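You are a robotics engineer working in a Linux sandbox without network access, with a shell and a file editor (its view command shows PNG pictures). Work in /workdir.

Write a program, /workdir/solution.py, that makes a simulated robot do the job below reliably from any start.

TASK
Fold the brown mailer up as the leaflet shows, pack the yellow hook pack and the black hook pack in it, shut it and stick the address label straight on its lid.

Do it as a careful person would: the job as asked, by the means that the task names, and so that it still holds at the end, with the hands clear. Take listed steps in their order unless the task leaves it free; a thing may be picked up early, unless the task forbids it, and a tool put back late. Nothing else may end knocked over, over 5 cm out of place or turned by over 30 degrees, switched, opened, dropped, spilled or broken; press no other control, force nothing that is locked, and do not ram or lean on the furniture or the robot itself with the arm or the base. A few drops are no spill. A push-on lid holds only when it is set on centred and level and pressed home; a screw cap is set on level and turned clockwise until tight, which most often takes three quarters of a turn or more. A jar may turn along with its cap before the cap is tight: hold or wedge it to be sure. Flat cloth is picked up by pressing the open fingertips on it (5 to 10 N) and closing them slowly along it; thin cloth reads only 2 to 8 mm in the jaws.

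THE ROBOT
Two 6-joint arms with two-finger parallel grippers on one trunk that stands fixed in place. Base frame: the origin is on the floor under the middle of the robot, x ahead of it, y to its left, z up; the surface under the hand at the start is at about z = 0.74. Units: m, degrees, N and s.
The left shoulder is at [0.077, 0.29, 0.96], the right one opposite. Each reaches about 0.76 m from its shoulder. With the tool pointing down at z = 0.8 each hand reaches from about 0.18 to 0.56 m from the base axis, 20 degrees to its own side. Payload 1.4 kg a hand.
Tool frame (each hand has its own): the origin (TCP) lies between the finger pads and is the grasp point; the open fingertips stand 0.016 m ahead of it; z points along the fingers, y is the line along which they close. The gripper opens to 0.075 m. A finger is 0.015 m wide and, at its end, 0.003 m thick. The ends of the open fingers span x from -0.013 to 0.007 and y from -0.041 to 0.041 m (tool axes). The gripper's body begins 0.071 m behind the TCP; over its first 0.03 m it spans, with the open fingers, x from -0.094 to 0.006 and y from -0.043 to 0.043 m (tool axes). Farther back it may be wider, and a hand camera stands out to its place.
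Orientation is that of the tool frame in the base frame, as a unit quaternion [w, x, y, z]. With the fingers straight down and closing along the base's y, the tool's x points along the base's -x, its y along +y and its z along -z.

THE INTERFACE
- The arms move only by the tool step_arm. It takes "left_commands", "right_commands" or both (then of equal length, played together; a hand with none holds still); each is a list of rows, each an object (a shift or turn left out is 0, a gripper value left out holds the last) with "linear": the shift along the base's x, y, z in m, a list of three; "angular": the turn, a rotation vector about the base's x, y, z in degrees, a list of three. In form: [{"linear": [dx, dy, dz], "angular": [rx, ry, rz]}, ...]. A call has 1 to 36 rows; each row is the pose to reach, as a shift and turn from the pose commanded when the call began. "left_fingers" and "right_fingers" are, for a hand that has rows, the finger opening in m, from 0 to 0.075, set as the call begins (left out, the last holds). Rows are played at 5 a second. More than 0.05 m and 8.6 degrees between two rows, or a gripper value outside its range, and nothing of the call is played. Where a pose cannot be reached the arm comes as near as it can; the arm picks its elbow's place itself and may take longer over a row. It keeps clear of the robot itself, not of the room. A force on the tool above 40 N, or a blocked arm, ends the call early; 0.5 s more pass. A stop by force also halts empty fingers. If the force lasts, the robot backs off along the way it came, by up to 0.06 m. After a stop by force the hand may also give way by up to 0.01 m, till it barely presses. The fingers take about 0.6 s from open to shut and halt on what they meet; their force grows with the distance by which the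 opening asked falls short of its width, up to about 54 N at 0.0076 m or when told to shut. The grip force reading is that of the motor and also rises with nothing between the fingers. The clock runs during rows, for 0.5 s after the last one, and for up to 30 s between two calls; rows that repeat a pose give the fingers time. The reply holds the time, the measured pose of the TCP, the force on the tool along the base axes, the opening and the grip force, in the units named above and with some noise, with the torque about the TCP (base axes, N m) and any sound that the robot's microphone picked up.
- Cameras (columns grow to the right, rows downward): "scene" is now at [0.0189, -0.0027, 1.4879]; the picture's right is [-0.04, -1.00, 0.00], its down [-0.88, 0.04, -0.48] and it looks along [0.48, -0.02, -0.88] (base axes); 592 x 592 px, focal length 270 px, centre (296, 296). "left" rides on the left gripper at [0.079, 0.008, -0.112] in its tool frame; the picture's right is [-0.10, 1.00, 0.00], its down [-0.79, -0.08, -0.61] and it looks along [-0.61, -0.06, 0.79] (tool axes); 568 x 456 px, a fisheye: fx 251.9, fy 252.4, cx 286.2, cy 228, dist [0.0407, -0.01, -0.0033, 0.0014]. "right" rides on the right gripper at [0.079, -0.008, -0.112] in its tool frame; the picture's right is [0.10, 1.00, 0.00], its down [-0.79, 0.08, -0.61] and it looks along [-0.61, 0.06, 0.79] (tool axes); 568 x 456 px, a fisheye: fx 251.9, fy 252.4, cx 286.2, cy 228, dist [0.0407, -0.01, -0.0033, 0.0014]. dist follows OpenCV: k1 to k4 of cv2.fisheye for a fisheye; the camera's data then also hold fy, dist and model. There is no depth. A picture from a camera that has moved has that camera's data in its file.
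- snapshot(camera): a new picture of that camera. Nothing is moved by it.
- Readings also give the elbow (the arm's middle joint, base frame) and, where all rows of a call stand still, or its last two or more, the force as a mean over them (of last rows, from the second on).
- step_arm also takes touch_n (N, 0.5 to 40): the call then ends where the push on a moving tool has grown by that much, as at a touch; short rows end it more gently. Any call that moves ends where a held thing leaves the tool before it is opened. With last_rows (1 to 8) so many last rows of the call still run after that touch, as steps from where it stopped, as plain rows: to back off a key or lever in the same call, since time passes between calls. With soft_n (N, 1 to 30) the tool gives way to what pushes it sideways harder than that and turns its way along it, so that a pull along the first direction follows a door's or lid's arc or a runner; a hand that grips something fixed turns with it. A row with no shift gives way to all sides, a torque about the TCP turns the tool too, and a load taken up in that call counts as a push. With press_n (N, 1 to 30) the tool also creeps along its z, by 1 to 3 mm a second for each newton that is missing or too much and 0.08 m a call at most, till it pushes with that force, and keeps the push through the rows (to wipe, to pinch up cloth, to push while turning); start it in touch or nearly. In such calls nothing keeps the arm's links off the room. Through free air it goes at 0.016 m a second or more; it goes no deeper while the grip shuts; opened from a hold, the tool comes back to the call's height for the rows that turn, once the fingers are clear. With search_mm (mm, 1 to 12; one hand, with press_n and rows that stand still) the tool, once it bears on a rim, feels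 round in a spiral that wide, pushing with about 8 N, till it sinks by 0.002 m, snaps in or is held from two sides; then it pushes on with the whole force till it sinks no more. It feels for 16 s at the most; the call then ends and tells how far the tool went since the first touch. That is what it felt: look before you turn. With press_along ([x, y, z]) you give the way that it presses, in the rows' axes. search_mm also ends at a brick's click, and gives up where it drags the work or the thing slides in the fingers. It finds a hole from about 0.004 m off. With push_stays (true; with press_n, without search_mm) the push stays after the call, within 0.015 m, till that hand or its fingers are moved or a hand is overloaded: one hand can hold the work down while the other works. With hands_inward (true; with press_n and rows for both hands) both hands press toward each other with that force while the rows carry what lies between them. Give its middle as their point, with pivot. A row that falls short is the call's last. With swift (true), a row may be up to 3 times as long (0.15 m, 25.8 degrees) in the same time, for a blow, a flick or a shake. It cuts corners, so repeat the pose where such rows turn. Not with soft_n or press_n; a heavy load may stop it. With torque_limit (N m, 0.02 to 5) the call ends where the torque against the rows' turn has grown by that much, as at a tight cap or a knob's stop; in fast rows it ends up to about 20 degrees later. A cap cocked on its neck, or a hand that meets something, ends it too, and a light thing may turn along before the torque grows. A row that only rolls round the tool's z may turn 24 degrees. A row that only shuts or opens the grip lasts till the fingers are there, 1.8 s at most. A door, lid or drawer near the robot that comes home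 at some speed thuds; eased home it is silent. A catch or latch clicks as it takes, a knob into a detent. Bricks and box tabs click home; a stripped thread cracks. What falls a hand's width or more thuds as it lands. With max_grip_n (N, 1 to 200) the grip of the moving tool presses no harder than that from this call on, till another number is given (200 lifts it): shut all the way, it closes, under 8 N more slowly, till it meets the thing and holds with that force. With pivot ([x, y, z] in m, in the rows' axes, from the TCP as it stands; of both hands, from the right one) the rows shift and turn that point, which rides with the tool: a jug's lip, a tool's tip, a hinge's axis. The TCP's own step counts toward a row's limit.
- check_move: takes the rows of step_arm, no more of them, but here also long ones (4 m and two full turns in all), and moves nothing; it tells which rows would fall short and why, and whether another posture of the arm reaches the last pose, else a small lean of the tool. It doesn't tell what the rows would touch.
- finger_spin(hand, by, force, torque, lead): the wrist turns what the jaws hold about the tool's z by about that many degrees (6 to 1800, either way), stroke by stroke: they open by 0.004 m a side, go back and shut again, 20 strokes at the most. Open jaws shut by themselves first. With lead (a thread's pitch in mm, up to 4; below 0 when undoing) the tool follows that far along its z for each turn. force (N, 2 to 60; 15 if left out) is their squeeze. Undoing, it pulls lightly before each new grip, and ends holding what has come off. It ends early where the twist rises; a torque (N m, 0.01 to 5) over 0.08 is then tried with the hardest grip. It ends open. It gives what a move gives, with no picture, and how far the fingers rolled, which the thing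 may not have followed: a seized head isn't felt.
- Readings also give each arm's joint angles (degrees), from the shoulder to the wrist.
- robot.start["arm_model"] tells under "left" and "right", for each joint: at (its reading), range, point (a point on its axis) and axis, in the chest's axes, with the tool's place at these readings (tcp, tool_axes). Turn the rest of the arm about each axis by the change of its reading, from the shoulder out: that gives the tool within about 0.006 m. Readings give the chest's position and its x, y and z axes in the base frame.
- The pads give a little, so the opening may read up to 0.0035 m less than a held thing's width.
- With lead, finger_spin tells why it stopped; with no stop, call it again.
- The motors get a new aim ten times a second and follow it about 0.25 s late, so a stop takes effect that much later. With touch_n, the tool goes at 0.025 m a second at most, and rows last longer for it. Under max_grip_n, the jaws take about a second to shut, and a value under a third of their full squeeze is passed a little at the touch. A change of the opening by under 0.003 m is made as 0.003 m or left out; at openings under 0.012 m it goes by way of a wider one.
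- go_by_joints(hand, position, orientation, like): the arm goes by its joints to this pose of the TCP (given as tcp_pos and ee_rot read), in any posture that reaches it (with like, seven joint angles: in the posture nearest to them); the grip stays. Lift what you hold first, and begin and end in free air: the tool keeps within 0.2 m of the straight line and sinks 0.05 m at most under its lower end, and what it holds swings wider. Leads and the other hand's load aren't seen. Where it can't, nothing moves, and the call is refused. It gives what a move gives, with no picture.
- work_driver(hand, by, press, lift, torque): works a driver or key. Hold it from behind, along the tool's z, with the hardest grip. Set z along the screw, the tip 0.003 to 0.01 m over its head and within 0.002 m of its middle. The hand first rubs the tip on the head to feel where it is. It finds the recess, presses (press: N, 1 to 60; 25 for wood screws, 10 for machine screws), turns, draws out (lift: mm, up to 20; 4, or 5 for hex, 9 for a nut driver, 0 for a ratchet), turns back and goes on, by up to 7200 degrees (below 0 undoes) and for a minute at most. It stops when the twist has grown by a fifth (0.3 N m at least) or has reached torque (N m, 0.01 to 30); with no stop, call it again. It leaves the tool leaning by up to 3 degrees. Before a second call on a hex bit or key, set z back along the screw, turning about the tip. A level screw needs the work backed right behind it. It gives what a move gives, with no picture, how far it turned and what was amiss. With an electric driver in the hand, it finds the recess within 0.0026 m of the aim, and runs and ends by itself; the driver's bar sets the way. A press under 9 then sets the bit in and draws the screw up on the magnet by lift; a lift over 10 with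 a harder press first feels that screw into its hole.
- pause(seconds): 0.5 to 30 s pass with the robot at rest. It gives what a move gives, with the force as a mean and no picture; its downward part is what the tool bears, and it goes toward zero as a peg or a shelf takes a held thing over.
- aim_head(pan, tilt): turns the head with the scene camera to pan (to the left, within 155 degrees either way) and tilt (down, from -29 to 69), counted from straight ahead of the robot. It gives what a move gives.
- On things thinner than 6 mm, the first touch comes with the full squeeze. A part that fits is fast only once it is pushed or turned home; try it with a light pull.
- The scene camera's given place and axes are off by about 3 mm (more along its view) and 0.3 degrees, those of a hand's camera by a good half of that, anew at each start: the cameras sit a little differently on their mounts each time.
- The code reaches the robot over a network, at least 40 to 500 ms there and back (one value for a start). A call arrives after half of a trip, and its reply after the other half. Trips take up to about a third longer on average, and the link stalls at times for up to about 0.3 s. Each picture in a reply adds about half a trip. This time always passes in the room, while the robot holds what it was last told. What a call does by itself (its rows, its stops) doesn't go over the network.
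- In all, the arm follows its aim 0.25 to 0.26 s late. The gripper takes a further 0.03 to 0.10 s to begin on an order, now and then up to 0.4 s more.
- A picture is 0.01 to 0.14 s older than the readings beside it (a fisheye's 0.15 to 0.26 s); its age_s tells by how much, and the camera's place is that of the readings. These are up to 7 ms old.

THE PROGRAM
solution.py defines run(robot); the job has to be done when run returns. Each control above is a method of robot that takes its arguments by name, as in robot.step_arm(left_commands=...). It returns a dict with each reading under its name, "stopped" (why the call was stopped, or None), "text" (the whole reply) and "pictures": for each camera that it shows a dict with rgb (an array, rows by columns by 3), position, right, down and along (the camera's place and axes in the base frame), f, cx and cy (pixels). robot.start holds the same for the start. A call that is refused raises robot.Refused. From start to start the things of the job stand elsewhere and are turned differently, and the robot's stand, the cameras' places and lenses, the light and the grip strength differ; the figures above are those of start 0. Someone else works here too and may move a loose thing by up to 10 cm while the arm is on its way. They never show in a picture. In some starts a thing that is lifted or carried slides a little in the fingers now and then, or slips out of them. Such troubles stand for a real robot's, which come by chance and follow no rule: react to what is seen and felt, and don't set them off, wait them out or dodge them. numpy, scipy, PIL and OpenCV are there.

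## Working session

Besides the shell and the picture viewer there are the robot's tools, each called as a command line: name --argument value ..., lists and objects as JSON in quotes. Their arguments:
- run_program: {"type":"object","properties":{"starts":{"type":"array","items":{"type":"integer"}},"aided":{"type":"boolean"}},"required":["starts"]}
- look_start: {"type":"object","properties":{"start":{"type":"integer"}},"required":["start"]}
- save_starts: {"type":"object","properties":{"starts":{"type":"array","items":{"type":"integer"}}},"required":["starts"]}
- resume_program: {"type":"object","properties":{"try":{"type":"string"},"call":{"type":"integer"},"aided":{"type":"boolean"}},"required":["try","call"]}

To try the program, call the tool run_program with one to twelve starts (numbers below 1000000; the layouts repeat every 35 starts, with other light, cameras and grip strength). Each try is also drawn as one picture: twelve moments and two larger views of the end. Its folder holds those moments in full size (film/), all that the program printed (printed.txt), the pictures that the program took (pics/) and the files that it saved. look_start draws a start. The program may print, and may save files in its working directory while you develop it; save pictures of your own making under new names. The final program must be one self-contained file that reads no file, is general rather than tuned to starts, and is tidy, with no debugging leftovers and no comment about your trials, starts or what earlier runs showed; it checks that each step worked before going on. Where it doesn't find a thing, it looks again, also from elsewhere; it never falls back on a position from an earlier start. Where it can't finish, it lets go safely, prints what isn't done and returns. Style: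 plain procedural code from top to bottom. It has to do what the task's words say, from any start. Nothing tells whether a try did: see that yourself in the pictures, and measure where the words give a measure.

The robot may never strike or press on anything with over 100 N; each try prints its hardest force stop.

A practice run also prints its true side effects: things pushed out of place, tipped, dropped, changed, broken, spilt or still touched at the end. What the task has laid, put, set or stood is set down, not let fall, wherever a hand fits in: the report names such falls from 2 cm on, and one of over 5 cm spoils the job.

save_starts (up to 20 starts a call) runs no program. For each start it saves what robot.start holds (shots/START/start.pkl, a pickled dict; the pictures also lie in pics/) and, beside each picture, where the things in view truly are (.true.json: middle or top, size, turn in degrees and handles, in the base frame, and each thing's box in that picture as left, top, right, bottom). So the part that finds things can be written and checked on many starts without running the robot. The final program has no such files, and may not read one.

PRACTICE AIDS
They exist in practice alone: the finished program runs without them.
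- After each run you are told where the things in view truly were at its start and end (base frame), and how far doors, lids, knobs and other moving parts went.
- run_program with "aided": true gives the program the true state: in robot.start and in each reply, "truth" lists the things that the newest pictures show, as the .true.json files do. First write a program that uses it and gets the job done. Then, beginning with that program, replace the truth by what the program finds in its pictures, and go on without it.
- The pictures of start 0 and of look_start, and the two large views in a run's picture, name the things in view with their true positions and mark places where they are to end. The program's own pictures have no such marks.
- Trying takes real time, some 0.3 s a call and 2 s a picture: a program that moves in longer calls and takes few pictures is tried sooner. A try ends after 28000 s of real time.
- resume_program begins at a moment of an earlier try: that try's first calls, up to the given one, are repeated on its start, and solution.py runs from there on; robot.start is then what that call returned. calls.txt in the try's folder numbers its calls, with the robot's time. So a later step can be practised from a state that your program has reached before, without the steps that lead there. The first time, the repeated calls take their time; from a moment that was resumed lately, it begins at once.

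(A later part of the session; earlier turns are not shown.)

```bash
cd /workdir; cat src/h_fold.py src/i_walls.py
```

```text
# ---------------------------------------------------------------- folding

def other(hand):
    return "left" if hand == "right" else "right"


def at(tip, pointing, camera_side, finger=(0, 0, 0)):
    """A tool pose from the mailer's frame. finger leads from between the fingertips to the one that is put at tip."""
    R = hand_pose((0, 0, 0), pointing, camera_side)[:3, :3]
    point = TIP + vec(0, np.linalg.norm(finger) * np.sign(R[:, 1] @ finger), 0)
    S["pt"] = point
    return S["box"] @ hand_pose(tip, pointing, camera_side, point)


def along_box(v):
    return S["box"][:3, :3] @ np.asarray(v, float)


def raised(T, height):
    return shifted(T, (0, 0, height))


def backed(T, distance):
    return shifted(T, -distance * T[:3, 2])


def go(targets, fingers=None, speed=0.22):
    """Takes hands through free air to their poses."""
    move({h: swing(h, S["aim"][h], T) for h, T in targets.items()}, speed=speed, fingers=fingers)


def hop(hand, T, over=0.085, width=None):
    """Takes a hand to a pose by way of a height above the table, with its fingertips."""
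    high = lambda A: raised(A, max(0, TABLE + over - apply(A, TIP)[2]))
    start = high(S["aim"][hand])
    move({hand: [start] + swing(hand, start, high(T)) + [T]}, speed=0.22, fingers=None if width is None else {hand: width})


def slanted(hand, tip, lean, pitch=0, roll=0, yaw=0, finger=0.0):
    """The pose of a hand that leans out to its own side and points forward by pitch, with its fingertips at tip.
    Its camera faces the robot at roll 0 and its own side at roll 90; finger above 0 takes the outer fingertip."""
    s = SIDE[hand]
    R = rz(-s * yaw) @ ry(-pitch) @ rx(-s * lean) @ rz(-s * roll)
    return at(tip, R @ (0, 0, -1), R @ (-1, 0, 0), R @ (0, s * finger, 0))


def hold(hand, u, v, lean=35, pitch=0, roll=0, force=23):
    """Presses the mailer onto the table with the shut fingers."""
    T = slanted(hand, (u, v, CARD), lean, pitch, roll)
    q = motor_joints(hand, T)[0]
    give = arm_frames(hand, q + wind_up(hand, q, vec(0, 0, -force)))[4] @ inv(arm_frames(hand, q)[4])
    force *= min(1, 22 / np.linalg.norm(rotvec(give[:3, :3])))
    hop(hand, raised(T, 0.025), width=0)
    move({hand: [T, (T, (0, 0, -force))]}, speed=0.08)
    S["hold"] = hand, T, force


def let_go(height=0.03):
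    hand, T, _ = S.pop("hold")
    move({hand: [T, raised(T, height)]}, speed=0.12)


def work(hand, steps, **options):
    """Moves a hand through poses and forces, while the holding hand pushes the other way."""
    steps = [step if isinstance(step, tuple) else (step, np.zeros(3)) for step in steps]
    paths = {hand: steps}
    if "hold" in S:
        holder, T, force = S["hold"]
        paths[holder] = [(T, vec(-0.5 * push[0], -0.5 * push[1], -force)) for _, push in steps]
    return move(paths, **options)


def insist(hand, limit, rounds=2, rest=2):
    """Pushes harder, up to a limit, till the fingertips are where they are aimed."""
    for _ in range(rounds):
        q = motor_joints(hand, S["aim"][hand])[0]
        tip = lambda force: apply(arm_frames(hand, q + wind_up(hand, q, force))[4], TIP)
        give = np.stack([tip(0.1 * axis) - tip(np.zeros(3)) for axis in np.eye(3)], 1) / 0.1
        error = apply(S["aim"][hand], TIP) - apply(tool(hand), TIP)
        if np.linalg.norm(error) < 0.0015:
            return
        push = S["push"][hand] + np.linalg.solve(give, error)
        work(hand, [(S["aim"][hand], push * min(1, limit / np.linalg.norm(push)))], rest=rest)


def tangent(name, angle):
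    return along_box((crease_frame(name) @ pose(ry(-angle)))[:3, 2])


def outward(name, angle):
    return along_box((crease_frame(name) @ pose(ry(-angle)))[:3, 0])


def angle_at(name, point):
    """The angle at which a panel passes through a point of the base frame."""
    x, _, z = apply(inv(S["box"] @ crease_frame(name)), point)
    return (np.degrees(np.arctan2(z, x)) + 90) % 360 - 90


def feel_table(hand, T):
    """Sets the fingertip on the table at pose T, and gives how much higher than thought it lies."""
    move({hand: [raised(T, 0.008), T, (T, (0, 0, -3))]}, speed=0.06, rest=1)
    return tool(hand)[2, 3] - T[2, 3]


def flick(hand, name, u):
    """Pushes a fingertip against a flat ear's edge and drags the edge up, so that it stays a little up."""
    edge = lambda a, r=0.053: slanted(hand, on_arc(name, a, r, -SIDE[hand] * u, 0.0015), 8, finger=0.03)
    go({hand: raised(edge(0, 0.06), 0.03)}, {hand: 0.06})
    level = feel_table(hand, edge(0, 0.06))
    start, down, inward = raised(edge(0, 0.06), level), vec(0, 0, -1.5), -5 * outward(name, 0)
    work(hand, [raised(start, 0.002), start, (start, down), (raised(edge(0), level), down + inward)], speed=0.02, rest=2)
    work(hand, [(raised(edge(0), level), inward)], rest=2)
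    work(hand, [(raised(edge(a), level), 1.2 * tangent(name, a) - 5 * outward(name, a)) for a in (8, 16, 24, 32)],
         speed=0.03, rest=8)
    brief(hand,name)
    work(hand, [raised(edge(32), level), raised(edge(32, 0.065), level)], speed=0.08)
    return level


def spring(name, angle):
    """The moment (N m) with which a crease resists at this angle."""
    length = np.ptp(apply(inv(PANELS[name][1]), PANELS[name][2])[:, 1])
    return 0.014 * length * np.clip(angle - S["angles"][name], 0, 8 + 0.39 * max(angle, 0))


def bend(hand, name, way, speed=0.07, rest=0, behind=0.0045, finger=0.0):
    """Pushes a panel round its crease with the fingertips. way: rows of angle, radius, along, lean, pitch, roll."""
    way = np.array(way, float)
    legs = [np.linspace(a, b, 1 + max(1, int(abs(b[0] - a[0]) / 12)))[1:] for a, b in zip(way, way[1:])]
    steps = []
    for angle, radius, along, *attitude in np.vstack([way[:1]] + legs):
        T = slanted(hand, on_arc(name, angle, radius, along, behind), *attitude, finger=finger)
        steps.append((T, spring(name, angle) / radius * tangent(name, angle)))
        check(hand, T, {name: angle})
    work(hand, steps, speed=speed, rest=rest)


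def drag(goal, spots):
    """Presses both hands on the mailer, at spots in its own frame, and slides it to the goal pose."""
    ways = {h: [hand_pose(apply(between(S["box"], goal, f), (*spots[h], CARD)), (0, -0.4 * SIDE[h], -1), (-1, 0.6 * SIDE[h], 0))
                for f in np.linspace(0, 1, 7)] for h in HANDS}
    go({h: raised(way[0], 0.04) for h, way in ways.items()}, {h: 0 for h in HANDS})
    paths = {}
    for hand, way in ways.items():
        pull = 1.8 * (way[-1][:3, 3] - way[-2][:3, 3]) / (np.linalg.norm(way[-1][:3, 3] - way[-2][:3, 3]) + 0.001)
        down = vec(0, 0, -8)
        paths[hand] = [way[0], (way[0], down)] + [(T, down + pull) for T in way[1:]] + [(way[-1], down), way[-1], raised(way[-1], 0.04)]
    move(paths, speed=0.08)


def lift_by_ear(hand):
    """Gets under a front ear, pinches it and lifts the front wall by it. Tells whether the ear was caught."""
    s, name = SIDE[hand], hand + " front ear"
    level = flick(hand, name, -0.08)
    under = lambda a, r, u, lean, w: raised(slanted(hand, on_arc(name, a, r, s * u, 0.0015), lean, finger=w / 2), level)
    work(hand, [raised(under(0, 0.066, 0.085, 25, 0.03), 0.015)], fingers={hand: 0.03})
    work(hand, [raised(under(0, r, 0.085, 30, 0.03), 0.0015) for r in (0.064, 0.045)], speed=0.04)
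    brief(hand,name)
    work(hand, [under(20, 0.04, 0.088, 38, 0.03), under(35, 0.032, 0.094, 42, 0.03), under(48, 0.026, 0.097, 42, 0.018)], speed=0.05)
    pinch = under(48, 0.026, 0.097, 42, 0.003)
    work(hand, [pinch], fingers={hand: 0}, rest=3)
    brief(hand,name)
    caught = opening(hand) > 0.001
    if caught:
        crease = S["box"] @ crease_frame("front")
        turned = lambda a: crease @ pose(ry(-a)) @ inv(crease) @ pinch
        work(hand, [(turned(a), vec(0, 0, 2.5)) for a in (5, 15, 30, 40)], speed=0.05, rest=8)
        work(hand, [turned(20)])
    work(hand, [S["aim"][hand]], fingers={hand: 0.02}, rest=2)
    work(hand, [backed(S["aim"][hand], 0.06)])
    return caught


def take_front_wall(hand):
    """Pinches the standing front wall from above."""
    angle = S["angles"]["front"]
    T = slanted(hand, on_arc("front", angle, 0.032, -0.03 * SIDE[hand]), 30, 90 - angle, 90)
    go({hand: backed(T, 0.055)}, {hand: 0.035})
    move({hand: T}, speed=0.1)
    grip({hand: 0})
    return T


def fork(hand, angle, beta, delta, lag, width, radius=0.078, v=0.066):
    """The pose in which open jaws straddle the lid's root from the side, the rear finger at the back wall's angle."""
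    s = SIDE[hand]
    R = rz(s * beta) @ rx(-s * delta) @ ry(lag)
    R = hand_pose((0, 0, 0), R @ (0, -s, 0), R @ (-1, 0, 0))[:3, :3]
    S["pt"] = point = vec(0.007, -np.sign(R[2, 1]) * width / 2, 0.016)
    return S["box"] @ crease_frame("back") @ pose(ry(-angle)) @ pose(R, vec(radius, s * v, -0.0015) - R @ point)


def hold_front_wall(hand):
    """Pinches the front wall, stands it upright and holds the mailer down by it."""
    at_angle = lambda a: slanted(hand, on_arc("front", a, 0.032, -0.042 * SIDE[hand]), 35, 90 - a, 90)
    angle = S["angles"]["front"]
    hop(hand, backed(at_angle(angle), 0.05), width=0.035, over=0.1)
    move({hand: at_angle(angle)}, speed=0.1)
    grip({hand: 0})
    move({hand: [(at_angle((angle + 88) / 2), (0, 0, -3)), (at_angle(88), (0, 0, -5)), (at_angle(88), (0, 0, -8))]}, speed=0.08)
    S["hold"] = hand, at_angle(88), 8


def release(width=0.03, back=0.06):
    hand, T, _ = S.pop("hold")
    move({hand: T})
    grip({hand: width}, 2)
    move({hand: backed(T, back)})


def fold_back_ear(hand):
    s, name = SIDE[hand], hand + " back ear"
    along, r = -s * 0.073, 0.042
    hop(hand, slanted(hand, on_arc(name, -10, 0.07, along, 0.012), 55, 10, 0), width=0)
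    work(hand, [slanted(hand, on_arc(name, -10, r, along, 0.012), 55, 10, 0)])
    bend(hand, name, [(0, r, along, 55, 12, 0), (30, r, along, 55, 30, -15), (60, r, along, 38, 42, -20), (90, r, along, 35, 44, -20),
                      (115, r, along, 33, 42, 20), (135, r, along, 30, 28, 75), (158, r, along, 35, 24, 90)], rest=4)
    work(hand, [S["aim"][hand], slanted(hand, on_arc(name, 120, 0.055, along - s * 0.02, 0.005), 35, 30, 90),
                slanted(hand, (-0.01, s * 0.09, 0.085), 40, 20, 90)])


def fold_front_ear(hand):
    s, name = SIDE[hand], hand + " front ear"
    along, r, start = s * 0.1, 0.04, S["angles"][name] - 12
    hop(hand, slanted(hand, on_arc(name, start, r, along, 0.0045), 50, 15, 90), width=0)
    bend(hand, name, [(start, r, along, 50, 15, 90), (75, r, along, 50, 15, 90), (100, r, along, 50, 0, 90),
                      (125, r, along, 45, -10, 90), (152, r, along, 40, -10, 90)], rest=4)
    work(hand, [slanted(hand, on_arc(name, 110, 0.045, along, 0.005), 45, 0, 90), slanted(hand, (-0.01, s * 0.1, 0.09), 45, 10, 90)])


def right_back_wall(hand):
    """Brings the back wall upright again; its crease is slack toward the back."""
    go({hand: backed(fork(hand, 58, -15, 0, 10, 0.05), 0.075)}, {hand: 0.05})
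    work(hand, [fork(hand, 58, -15, 0, 10, 0.05)])
    work(hand, [fork(hand, 95, -15, 0, 25, 0.05)], rest=3)
    work(hand, [fork(hand, 72, -15, 0, 10, 0.05), backed(fork(hand, 72, -15, 0, 10, 0.05), 0.08)])


def roll_side(hand):
    """Lifts a side flap, rolls it over the ears and presses its tabs home. Tells whether they clicked."""
    s = SIDE[hand]
    holder, held, force = S["hold"]

    def step(outer, top, inner, r, u, push, *attitude, width=0.0):
        angles = {**S["angles"], hand + " outer": outer, hand + " top": top, hand + " inner": inner}
        point = apply(placing(hand + " inner", angles), (u, s * (0.1561 + r), -0.0025))
        return slanted(hand, point, *attitude, finger=-width / 2), push * along_box(rx(s * (outer + top + inner))[:, 2])

    under = lambda v: slanted(hand, (-0.03, s * v, 0.007), 35, 35, 0)
    hop(hand, raised(under(0.235), 0.02), width=0)
    edge = S["box"] @ pose(p=(0, -s * 0.088, 0))
    move({holder: [(held, (0, 0, -2)), edge @ pose(rx(s * 11)) @ inv(edge) @ held]}, speed=0.08, rest=1); tell('tilted')
    move({hand: [raised(under(0.215), 0.008), under(0.19)]}, speed=0.1)
    move({holder: [held, (held, (0, 0, -force))]}, speed=0.08); tell('down')
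    work(hand, [step(15, 2, 2, 0.038, -0.028, 0.2, 42, 35, 0), step(35, 8, 6, 0.038, -0.025, 0.4, 55, 30, 0),
                step(50, 11, 9, 0.04, -0.02, 0.5, 62, 25, 0)], speed=0.08); tell(50)
    work(hand, [step(60, 14, 11, 0.04, -0.015, 0.6, 62, 25, 0, width=0.06), step(75, 18, 14, 0.04, -0.015, 0.6, 62, 25, 0, width=0.06),
                step(90, 22, 18, 0.04, -0.015, 0.8, 60, 25, 0, width=0.06), step(90, 35, 30, 0.04, -0.015, 1, 45, 25, 0, width=0.06),
                step(90, 48, 42, 0.04, -0.015, 1.2, 34, 25, 0, width=0.06)], speed=0.07, fingers={hand: 0.06}); where(hand); tell('flat')
    work(hand, [step(90, 65, 60, 0.035, 0, 1.5, 21, 35, 0, width=0.046)], speed=0.05, fingers={hand: 0.046})
    work(hand, [step(90, 76, 76, 0.038, 0.015, 0.5, 6, 46, 0, width=0.028)], speed=0.05, fingers={hand: 0.028}); where(hand); tell(158)
    astride = lambda z, v=0.085: slanted(hand, (0.026, s * v, z), 0, 52, 0)
    work(hand, [astride(0.026, 0.078)], speed=0.05)
    work(hand, [astride(0.026)], speed=0.05, fingers={hand: 0}, rest=6, max_grip_n=30); where(hand); tell('pinch')
    work(hand, [astride(0.026)], fingers={hand: 0}, rest=2, max_grip_n=6)
    for push in (8, 13, 18):
        work(hand, [(astride(0.023), (0, 0, -push))], rest=2); where(hand); tell(push)
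        clicked = "click" in S["reply"]["text"]
        if clicked:
            break
    work(hand, [astride(0.026)])
    work(hand, [astride(0.026)], fingers={hand: 0.035}, rest=2, max_grip_n=200)
    work(hand, [backed(astride(0.026), 0.03), raised(backed(astride(0.026), 0.03), 0.06)])
    return clicked
```

```bash
cd /workdir; for f in src/j_packs.py src/k_lid.py src/l_label.py dev/harness.py dev/build.py dev/x5.py dev/x7.py dev/x14.py dev/x15.py dev/x16.py dev/x17.py dev/x18.py dev/x19.py dev/x20.py; do echo "#### $f"; cat $f; done
```

```text
#### src/j_packs.py


# ---------------------------------------------------------------- packing

PACK_GRASP = hand_pose((0.003, 0, 0.0065), ry(-35) @ (0, 0, -1), ry(-35) @ (-1, 0, 0))


def carry_pack(hand, pack, v):
    """Takes a pack by its long sides and sets it down in the mailer. Tells whether it arrived in the jaws."""
    take = max((pack @ pose(rz(a)) @ PACK_GRASP for a in (0, 180)), key=lambda T: motor_joints(hand, T)[1])
    put = S["box"] @ pose(rx(9 * np.sign(v)), (0.006, v, CARD + 0.0035)) @ PACK_GRASP
    hop(hand, raised(take, 0.04), width=0.075, over=0.12)
    move({hand: take}, speed=0.08)
    grip({hand: 0}, 7, max_grip_n=10); where(hand, TIP)
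    hop(hand, raised(put, 0.075), over=0.12)
    settle(hand); check(hand, put, w=0.054)
    move({hand: [put, (put, (0, 0, -1.5))]}, speed=0.08, rest=1); where(hand, TIP)
    held = opening(hand) > 0.04
    move({hand: put}, fingers={hand: 0.055}, rest=3, max_grip_n=200)
    move({hand: raised(put, 0.09)}, speed=0.12)
    return held
#### src/k_lid.py


# ---------------------------------------------------------------- the lid

def pinch(hand, T, width=0.06, back=0.06):
    """Comes along the fingers to pose T, shuts the jaws and keeps them there as the holding hand."""
    hop(hand, backed(T, back), width=width, over=0.2)
    move({hand: T}, speed=0.1)
    check(hand, T)
    grip({hand: 0})
    S["hold"] = hand, T, 0
    return opening(hand) > 0.001


def crease_over(hand, name, along, lean, gap=0.0):
    """Pushes a flap of the standing lid round with the front finger, then shuts the jaws on flap and lid."""
    radius, width = 0.036, 0.054
    front = lambda a, r=radius: slanted(hand, on_arc(name, a, r, along, np.interp(a, (60, 100), (0.0045, 0.0015))), lean, 0, 90, finger=-width / 2)
    hop(hand, backed(front(-25), 0.04), width=width, over=0.2)
    steps = [front(-25)]
    for a in range(0, 136, 15):
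        steps.append((front(a), spring(name, a) / radius * tangent(name, a)))
        check(hand, steps[-1][0], {name: a})
    work(hand, steps, speed=0.07); where(hand); tell(135)
    shut = slanted(hand, on_arc(name, 180, 0.032, along, 0.0015), lean, 0, 90)
    work(hand, [shut], fingers={hand: gap}, rest=10); where(hand, TIP); tell('shut')
    work(hand, [shut], fingers={hand: width}, rest=2)
    work(hand, [front(a) for a in (135, 115, 95, 80)] + [backed(front(80), 0.05)], speed=0.1)


def on_flap(hand, angle, lean=35):
    return slanted(hand, on_arc("flap", angle, 0.02, 0.02 * SIDE[hand]), lean, angle + S["angles"]["lid"] + S["angles"]["back"] - 90, 90)


def roof(hand, lid, flap, pitch, lean=25, radius=0.036):
    """The pose of jaws 42 mm apart whose front fingertip is on the tuck flap at these angles of lid and flap."""
    angles = {**S["angles"], "lid": lid, "flap": flap}
    return slanted(hand, apply(placing("flap", angles), (0.2275 + radius, 0.01 * SIDE[hand], -0.001)), lean, pitch, 90, finger=-0.021)
#### src/l_label.py


# ---------------------------------------------------------------- the label
# The label's frame: origin in its middle, x along it toward the end that lies on the feeder.

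def on_label(hand, label, tilt, yaw, depth=0.011):
    """The pose of jaws that hold the label's free end by its faces, pointing down by tilt."""
    R = ry(tilt) @ rz(yaw)
    return label @ hand_pose((depth - 0.0425, 0, 0), R @ (1, 0, 0), R @ (0, SIDE[hand], 0))
#### dev/harness.py

import pickle as _pk, base64 as _b64, zlib as _zl
np.set_printoptions(precision=1, suppress=True, linewidth=200)
class _Count:
    def __init__(s, r, n): s._r = r; s.n = n; s.start = r.start; s.Refused = r.Refused; s.truth = {}; s.last=None
    def __getattr__(s, k):
        f = getattr(s._r, k)
        def g(*a, **kw):
            out = f(*a, **kw); s.n += 1
            if isinstance(out, dict):
                s.last = out.get('truth')
                extra = [l for l in out.get('text', '').split('\n') if any(w in l for w in ('stopped', 'reach', 'leant', 'sound', 'click', 'heard', 'clear', 'left the', 'thud', 'slid'))]
                if extra and k!="check_move": print('  !', s.n, ' | '.join(extra)[:300])
            return out
        return g
SHORT = {'front wall': 'F', 'back wall': 'B', 'lid': 'Lid', 'tuck flap': 'T', 'left front ear': 'lfe', 'right front ear': 'rfe', 'left back ear': 'lbe', 'right back ear': 'rbe',
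         'left outer wall': 'lo', 'left wall top': 'lt', 'left inner wall': 'li', 'right outer wall': 'ro', 'right wall top': 'rt', 'right inner wall': 'ri', 'left lid wing': 'lw', 'right lid wing': 'rw'}
def truth():
    d = {}
    for t in S['robot'].last or []:
        if t['name'] == 'brown mailer': d['box'] = t
        elif t['name'][13:] in SHORT: d[SHORT[t['name'][13:]]] = t['now']
        elif t['name'] == 'address label': d['label'] = t
    return d
def tell(tag=''):
    d = truth(); b = d.get('box')
    s = ' '.join(f"{k}={d[k]:.0f}" for k in SHORT.values() if k in d and abs(d[k]) > 0.6)
    print(f"[{S['robot'].n}] {tag}:", s, moved(b))
def where(h, pt=None):
    pt = S.get('pt', TIP) if pt is None else pt
    B = S['box']; T = inv(B) @ tool(h); A = inv(B) @ S['aim'][h]
    print(' ', h[0], 'tip', apply(T, pt) * 1000, 'aim', apply(A, pt) * 1000, 'F', B[:3, :3].T @ S['reply'][h + '_ft_force'], 'w %.1f' % (opening(h) * 1000), 'rot', rotvec(T[:3,:3]@A[:3,:3].T))
def checkpoint(name):
    d = {k: v for k, v in S.items() if k != 'robot'}
    d['reply'] = {k: v for k, v in d['reply'].items() if k != 'pictures'}
    _pk.dump((S['robot'].n, d), open(f'ck_{name}.pkl', 'wb')); print('CHECKPOINT', name, S['robot'].n)
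def dev_begin(robot):
    if _STATE:
        n, d = _pk.loads(_zl.decompress(_b64.b64decode(_STATE))); S['push']={h:np.zeros(3) for h in HANDS}; S.update(d); S['robot'] = _Count(robot, n); return True
    begin(_Count(robot, 0)); return False
def keep(name, obj): _pk.dump(obj, open(name + '.pkl', 'wb'))
def moved(b):
    if not b: return ''
    s = '| box %s %s t%s' % (b['centre'], b['yaw'] + 90, b['tilt'])
    if s == S.get('_moved'): return ''
    S['_moved'] = s; return s

LONG={'F':'front','B':'back','Lid':'lid','T':'flap',**{a[0]+k:f'{a} {n}' for a in HANDS for k,n in dict(fe='front ear',be='back ear',o='outer',t='top',i='inner',w='wing').items()}}
def check(*a,**k): pass
def sync(tag='',**dry):
    if globals().get('DRY'): S['angles'].update({LONG[k]:v for k,v in dry.items()}); return
    d=truth(); b=d.get('box'); tell(tag)
    S['angles'].update({LONG[k]:v for k,v in dry.items()})
    S['angles'].update({n:d[k] for k,n in LONG.items() if k in d})
    if b:
        T=on_table(b['centre'][0],b['centre'][1],b['yaw']+90)
        if '_off' not in S: S['_off']=S['box'][:3,3]-T[:3,3]
        S['box']=shifted(T,S['_off'])

def brief(hand,name):
    p=apply(inv(S['box']@crease_frame(name))@tool(hand),S['pt'])*1000; F=(S['box']@crease_frame(name))[:3,:3].T@S['reply'][hand+'_ft_force']; k=[k for k,n in LONG.items() if n==name][0]
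    print(f'({p[0]:.1f},{p[2]+1.5:.1f}|{F[0]:.0f},{F[2]:.0f}|{truth().get(k,-99):.1f})',end=' ')
#### dev/build.py
import sys,glob,pickle,base64,zlib
# build.py experiment.py [checkpoint.pkl]
src=''.join(open(f).read() for f in sorted(glob.glob('/workdir/src/[a-y]_*.py')))
st=''
if len(sys.argv)>2:
    raw=open(sys.argv[2],'rb').read(); st=base64.b64encode(zlib.compress(raw)).decode(); print('resume at call',pickle.loads(raw)[0])
open('/workdir/solution.py','w').write(src+open('/workdir/dev/harness.py').read()+f'\n_STATE={st!r}\n'+open(sys.argv[1]).read())
compile(open('/workdir/solution.py').read(),'s','exec')
#### dev/x5.py
def run(robot):
    dev_begin(robot); robot=S['robot']; S['angles']={n:0. for n in PANELS}
    hand,holder='right','left'; s=SIDE[hand]
    move({hand:S['aim'][hand]}); sync()
    goal=on_table(0.39,0.0,6)
    drag(goal,{h:(0,SIDE[h]*0.13) for h in HANDS})
    if globals().get('DRY'): S['box']=goal
    sync('dragged')
    hold(holder,-0.035,-s*0.02,40)
    print(lift_by_ear(hand)); let_go(); sync('ear',F=16,rfe=25)
    hold(holder,0.03,-s*0.02,40)
    al=-s*0.03; a0=S['angles']['front']
    def P(a,out=0):
        T=slanted(hand,on_arc('front',a,0.061,al,0.0015)-[0.005+out,0,0],25,20,90)
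        return backed(T,-0.011)
    go({hand:raised(P(a0,0.012),0.04)},{hand:0}); 
    push=lambda a:(P(a),along_box(4*ry(-min(30,90-a))[:,0]))
    work(hand,[P(a0,0.012),P(a0,0.002),push(a0+2),push(40)],speed=0.06); where(hand); tell(40)
    work(hand,[push(55),push(70)],speed=0.06); where(hand); tell(70)
    bend(hand,'front',[(85,0.049,al,25,20,90),(120,0.048,al,30,10,90)],0.2); where(hand); tell(120)
    bend(hand,'front',[(120,0.048,al,30,10,90),(145,0.048,al,30,5,90)],0.2,rest=20); where(hand); tell(145); look(hand)
    bend(hand,'front',[(145,0.048,al,30,5,90),(70,0.05,al,30,20,90)],0.0); work(hand,[raised(S['aim'][hand],0.06)])
    let_go(0.09); sync('rel',F=85); look(hand)
    checkpoint('a')
#### dev/x7.py
def run(robot):
    dev_begin(robot); robot=S['robot']
    hand,holder='left','right'; s=SIDE[hand]; wing=hand+' wing'
    flat=hand_pose((0.172,s*0.09,0.0015),(-0.08,-s,0),(-1,0,0))
    def W(th,phi,e): return S['box']@placing(wing,{**S['angles'],'back':th,'lid':phi-th,wing:e})@flat
    el=lambda a:np.sign(a)*min(abs(a),8+0.37*abs(a))
    def step(th,phi,e): return W(th,phi,e),(0.0035*el(th)-0.003*el(phi-th))/0.061*tangent('back',th)
    def fork(th,r,beta,delta,lag,w,v=0.066,behind=0.0015):
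        C=crease_frame('back')@pose(ry(-th)); R=rz(s*beta)@rx(-s*delta)@ry(lag)
        T=hand_pose((0,0,0),R@(0,-s,0),R@(-1,0,0))[:3,:3]
        S['pt']=pt=vec(0.007,-np.sign(T[2,1])*w/2,0.016)
        return S['box']@C@pose(T,vec(r,s*v,-behind)-T@pt)
    fstep=lambda th,r,*a:(fork(th,r,*a),0.004*max(0,min(th-50,el(th)))/r*tangent('back',th))
    G=inv(S['box'])@take_front_wall(holder); sync('pinched')
    C=crease_frame('front'); air=on_table(0.375,0.0,14)@pose(rx(s*15),(0,0,0.05))
    jaw=raised(air@inv(S['box'])@W(0,0,10),-0.02)
    hop(hand,backed(jaw,0.07),width=0.07,over=0.1)
    move({holder:[raised(S['box']@G,0.025),air@C@pose(ry(11))@inv(C)@G]},speed=0.08,rest=2); tell('lifted')
    move({hand:jaw},speed=0.1); grip({hand:0}); S['pt']=TIP; where(hand); tell('pinch')
    assert opening(hand)>0.001 or globals().get('DRY')
    S['box']=on_table(0.39,0.0,4); G=S['box']@G
    move({holder:[raised(G,0.02),G],hand:[raised(W(20,20,26),0.01),W(24,24,26)]},speed=0.08); grip({holder:0.03},2); move({holder:backed(G,0.045)})
    hold(holder,-0.02,-0.0,15,20,90); sync('held',B=24); S['pt']=TIP
    work(hand,[step(*a) for a in [(24,24,26),(42,39,26),(60,54,20),(80,70,15),(97,85,12)]],speed=0.07,rest=3); where(hand); tell(97)
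    work(hand,[W(75,70,12),W(55,52,12)],speed=0.07); tell('rest')
    let_go(0.06); hold(holder,-0.03,-s*0.125,40); sync('held',B=55)
    w=0.05
    work(hand,[fork(52,0.11,-5,-8,0,w,0.09,0.006)],fingers={hand:w},speed=0.05,rest=2); tell('open')
    work(hand,[fork(50,0.078,-12,-5,15,w,0.066,0.008)],speed=0.07); tell('slid'); look(hand)
    work(hand,[fstep(70,0.078,-15,0,20,w),fstep(90,0.078,-15,0,25,w)],speed=0.07); where(hand); tell(90)
    work(hand,[fstep(105,0.078,-17,8,27,w),fstep(120,0.078,-20,15,30,w)],speed=0.07); where(hand); tell(120)
    w=0.035
    work(hand,[fstep(135,0.078,-28,18,25,w),fstep(148,0.078,-35,20,20,w)],speed=0.07,fingers={hand:w},rest=2); where(hand); tell(148)
    insist(hand,8); where(hand); print(S['push'][hand]); robot.pause(seconds=4); tell(148); look('scene')
    work(hand,[fork(135,0.078,-28,18,25,w),fork(120,0.078,-20,15,25,w),fork(95,0.078,-15,0,15,w),fork(80,0.078,-15,0,5,w)],speed=0.07); tell('back')
    move({hand:backed(S['aim'][hand],0.08)}); let_go(0.09); sync('rel',B=85); look('scene')
    checkpoint('b')
#### dev/x14.py
def run(robot):
    dev_begin(robot); robot=S['robot']
    hand='right'; s=SIDE[hand]
    T=slanted(hand,(0,s*0.082,0.0655),8,0,90)
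    hop(hand,raised(T,0.02),width=0.05,over=0.11)
    move({hand:T},speed=0.06); where(hand); tell('at'); look(hand)
    for f in (3,6,9,12,16,20,25):
        move({hand:[(T,(0,0,-f))]},rest=2); where(hand); tell(f)
        if 'click' in S['reply']['text']: break
    move({hand:[T,raised(T,0.05)]}); sync('rel',rt=90,ri=90)
    park(hand); look('scene'); sync('parked')
    checkpoint('f')
#### dev/x15.py
def run(robot):
    dev_begin(robot); robot=S['robot']
    off=S['_off']
    for p,v in ((on_table(0.321,0.256,-74),-0.032),(on_table(0.467,0.33,12),0.032)):
        print(carry_pack('left',shifted(p,off),v)); tell(); print([ (t['centre'],t['yaw']) for t in robot.last or [] if 'pack' in t['name']] if not globals().get('DRY') else '')
    look('left'); park('left'); look('scene'); sync('parked')
    checkpoint('g')
#### dev/x16.py
def run(robot):
    dev_begin(robot); robot=S['robot']
    hand,holder='right','left'; s=SIDE[hand]
    print(pinch(holder,slanted(holder,on_arc('lid',0,0.026,-s*0.061),70,0,90),back=0.08)); sync('held',lw=0); where(holder)
    crease_over(hand,'flap',s*0.0,40); release(0.05,0.08); sync('flap',T=95); look('scene')
    checkpoint('h')
#### dev/x17.py
def run(robot):
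    dev_begin(robot); robot=S['robot']
    holder='right'
    T=on_flap(holder,68)
    hop(holder,raised(backed(T,0.06),-0.012),width=0.07,over=0.2)
    move({holder:raised(T,-0.012)},speed=0.1); tell('at')
    move({holder:T},fingers={holder:0},rest=4); where(holder); tell('pinch')
    move({holder:[on_flap(holder,a) for a in (50,30,15,0)]},speed=0.08); sync('straight',T=0)
    S['hold']=holder,on_flap(holder,0),2.5
    crease_over('left','left wing',-0.18,60); release(0.04); sync('left wing',lw=100)
    park('right')
    holder='left'
    pinch(holder,on_flap(holder,0)); where(holder); S['hold']=holder,S['hold'][1],2.5; sync('held')
    crease_over('right','right wing',0.18,60); sync('right wing',rw=100)
    S.pop('hold'); move({holder:[on_flap(holder,a) for a in (0,15,30,50,68)]},speed=0.08)
    grip({holder:0.04},2); move({holder:backed(S['aim'][holder],0.06)}); sync('flap',T=68)
    go({h:slanted(h,(-0.04,SIDE[h]*0.17,0.17),25,10,45) for h in HANDS}); look('scene'); sync('parked')
    checkpoint('i')
#### dev/x18.py
def run(robot):
    dev_begin(robot); robot=S['robot']
    hand='right'; s=SIDE[hand]
    hop(hand,roof(hand,0,15,0,35),width=0.042,over=0.25); tell('at')
    def st(*a):
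        T=roof(hand,*a); check(hand,T,{'lid':a[0],'flap':a[1]}); return T
    for leg in ([(0,40,0,35),(0,60,0,35),(0,80,0,30)],[(0,95,-5,25),(0,110,-10)],[(15,112,-5),(30,112,5)],[(45,112,20),(55,112,30)],[(62,112,37),(68,110,42)]):
        move({hand:[st(*a) for a in leg]},speed=0.05); where(hand); tell(leg[-1])
    look('scene'); look('left'); checkpoint('j')
    rear=lambda a,p:slanted(hand,on_arc('lid',a,0.076,s*0.01,0.0025),25,p,90,finger=0.021)
    for leg in ([(72,30),(78,12)],[(84,0),(89,-8)]):
        move({hand:[rear(*a) for a in leg]},speed=0.05); where(hand); tell(leg[-1])
    for f in (3,7):
        move({hand:[(rear(90,-8),(0,0,-f))]},rest=2); where(hand); tell(f)
    move({hand:[rear(90,-8),raised(rear(90,-8),0.08)]},speed=0.06); tell('up'); robot.pause(seconds=10); tell('later')
    park(hand); look('scene'); sync('parked'); checkpoint('k')
#### dev/x19.py
def lab(tag):
    l=truth().get('label')
    if l and not globals().get('DRY'):
        T=inv(tool('right')); print(tag,l['centre'],l['yaw']+90,l['tilt'],l['foot_top_z'],'F',S['reply']['right_ft_force'],'w',opening('right'),'in hand',apply(T,l['centre']+S['_off'])*1000)
def run(robot):
    dev_begin(robot); robot=S['robot']
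    hand='right'
    L=shifted(pose(rz(-19),(0.5,-0.372,0.815)),S['_off'])
    T=on_label(hand,L,25,-5)
    hop(hand,backed(T,0.04),width=0.024,over=0.14); look(hand)
    move({hand:T},speed=0.06); settle(hand); where(hand,TIP); lab('at'); look(hand)
    grip({hand:0}); lab('shut'); look(hand)
    for d in ((-0.005,0,0.01),(-0.01,0,0.025),(-0.02,0,0.05),(-0.04,0,0.08)):
        move({hand:shifted(T,L[:3,:3]@d)},speed=0.04); lab(d)
    look(hand); checkpoint('l')
    G=S['box']@pose(p=(0,-0.02,0.065))
    for tilt in (25,40):
        hop(hand,on_label(hand,raised(G,0.06),tilt,-5),over=0.16); lab(tilt); look(hand)
    go({'left':slanted('left',(0.0,0.13,0.13),50,0,90)},{'left':0.075}); look('left'); lab('seen')
    checkpoint('m')
#### dev/x20.py
def lab(tag):
    l=truth().get('label')
    if l and not globals().get('DRY'):
        print(tag,apply(inv(S['box']),l['centre']+S['_off'])*1000,l['yaw']+90,l['tilt'],l['foot_top_z'],'F',S['reply']['right_ft_force'],S['reply']['left_ft_force'])
def run(robot):
    dev_begin(robot); robot=S['robot']
    hand,helper='right','left'; s=SIDE[hand]
    G=S['box']@pose(p=(0,-0.02,0.063)); free=0.08
    def laid(a,lift=0):
        return on_label(hand,G@pose(p=(free*(1-np.cos(np.radians(a))),0,free*np.sin(np.radians(a))+lift)),25+max(0,24-a)*0.6,-5,0.005)
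    hop(hand,laid(31,0.012),over=0.16); settle(hand); lab('over')
    move({hand:[laid(31),laid(24),laid(16),laid(8)]},speed=0.03); lab('down'); where(hand,TIP)
    dab=lambda u:slanted(helper,(u,-0.02,0.065),22,0,90)
    hop(helper,raised(dab(0.028),0.015),width=0,over=0.13)
    for u in (0.032,0.012):
        move({helper:[raised(dab(u),0.008),dab(u),(dab(u),(0,0,-5))]},speed=0.06,rest=2); lab(u); where(helper)
        if u>0.02: move({helper:[dab(u),raised(dab(u),0.008)]},speed=0.06)
    look(hand)
    move({hand:raised(laid(8),0.003)},fingers={hand:0.012},rest=2); lab('open'); look(hand)
    move({hand:shifted(raised(laid(8),0.003),along_box((-0.02,0,0.008)))},speed=0.03); lab('out'); look(hand)
    move({hand:shifted(raised(laid(8),0.003),along_box((-0.02,s*0.14,0.06)))})
    move({helper:[dab(u),raised(dab(u),0.02)]},speed=0.06); lab('free'); look(helper); checkpoint('n')
    for u in (0,-0.012,-0.024,-0.036):
        move({helper:[raised(dab(u),0.008),dab(u),(dab(u),(0,0,-5)),(dab(u),(0,0,-6)),dab(u),raised(dab(u),0.008)]},speed=0.06); lab(u)
    move({helper:raised(dab(0),0.04)}); look(helper); tell()
    park('right'); go({'left':slanted('left',(0.0,0.13,0.13),50,0,90)},{'left':0.075}); look('left'); lab('seen'); print(truth().get('label'))
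```

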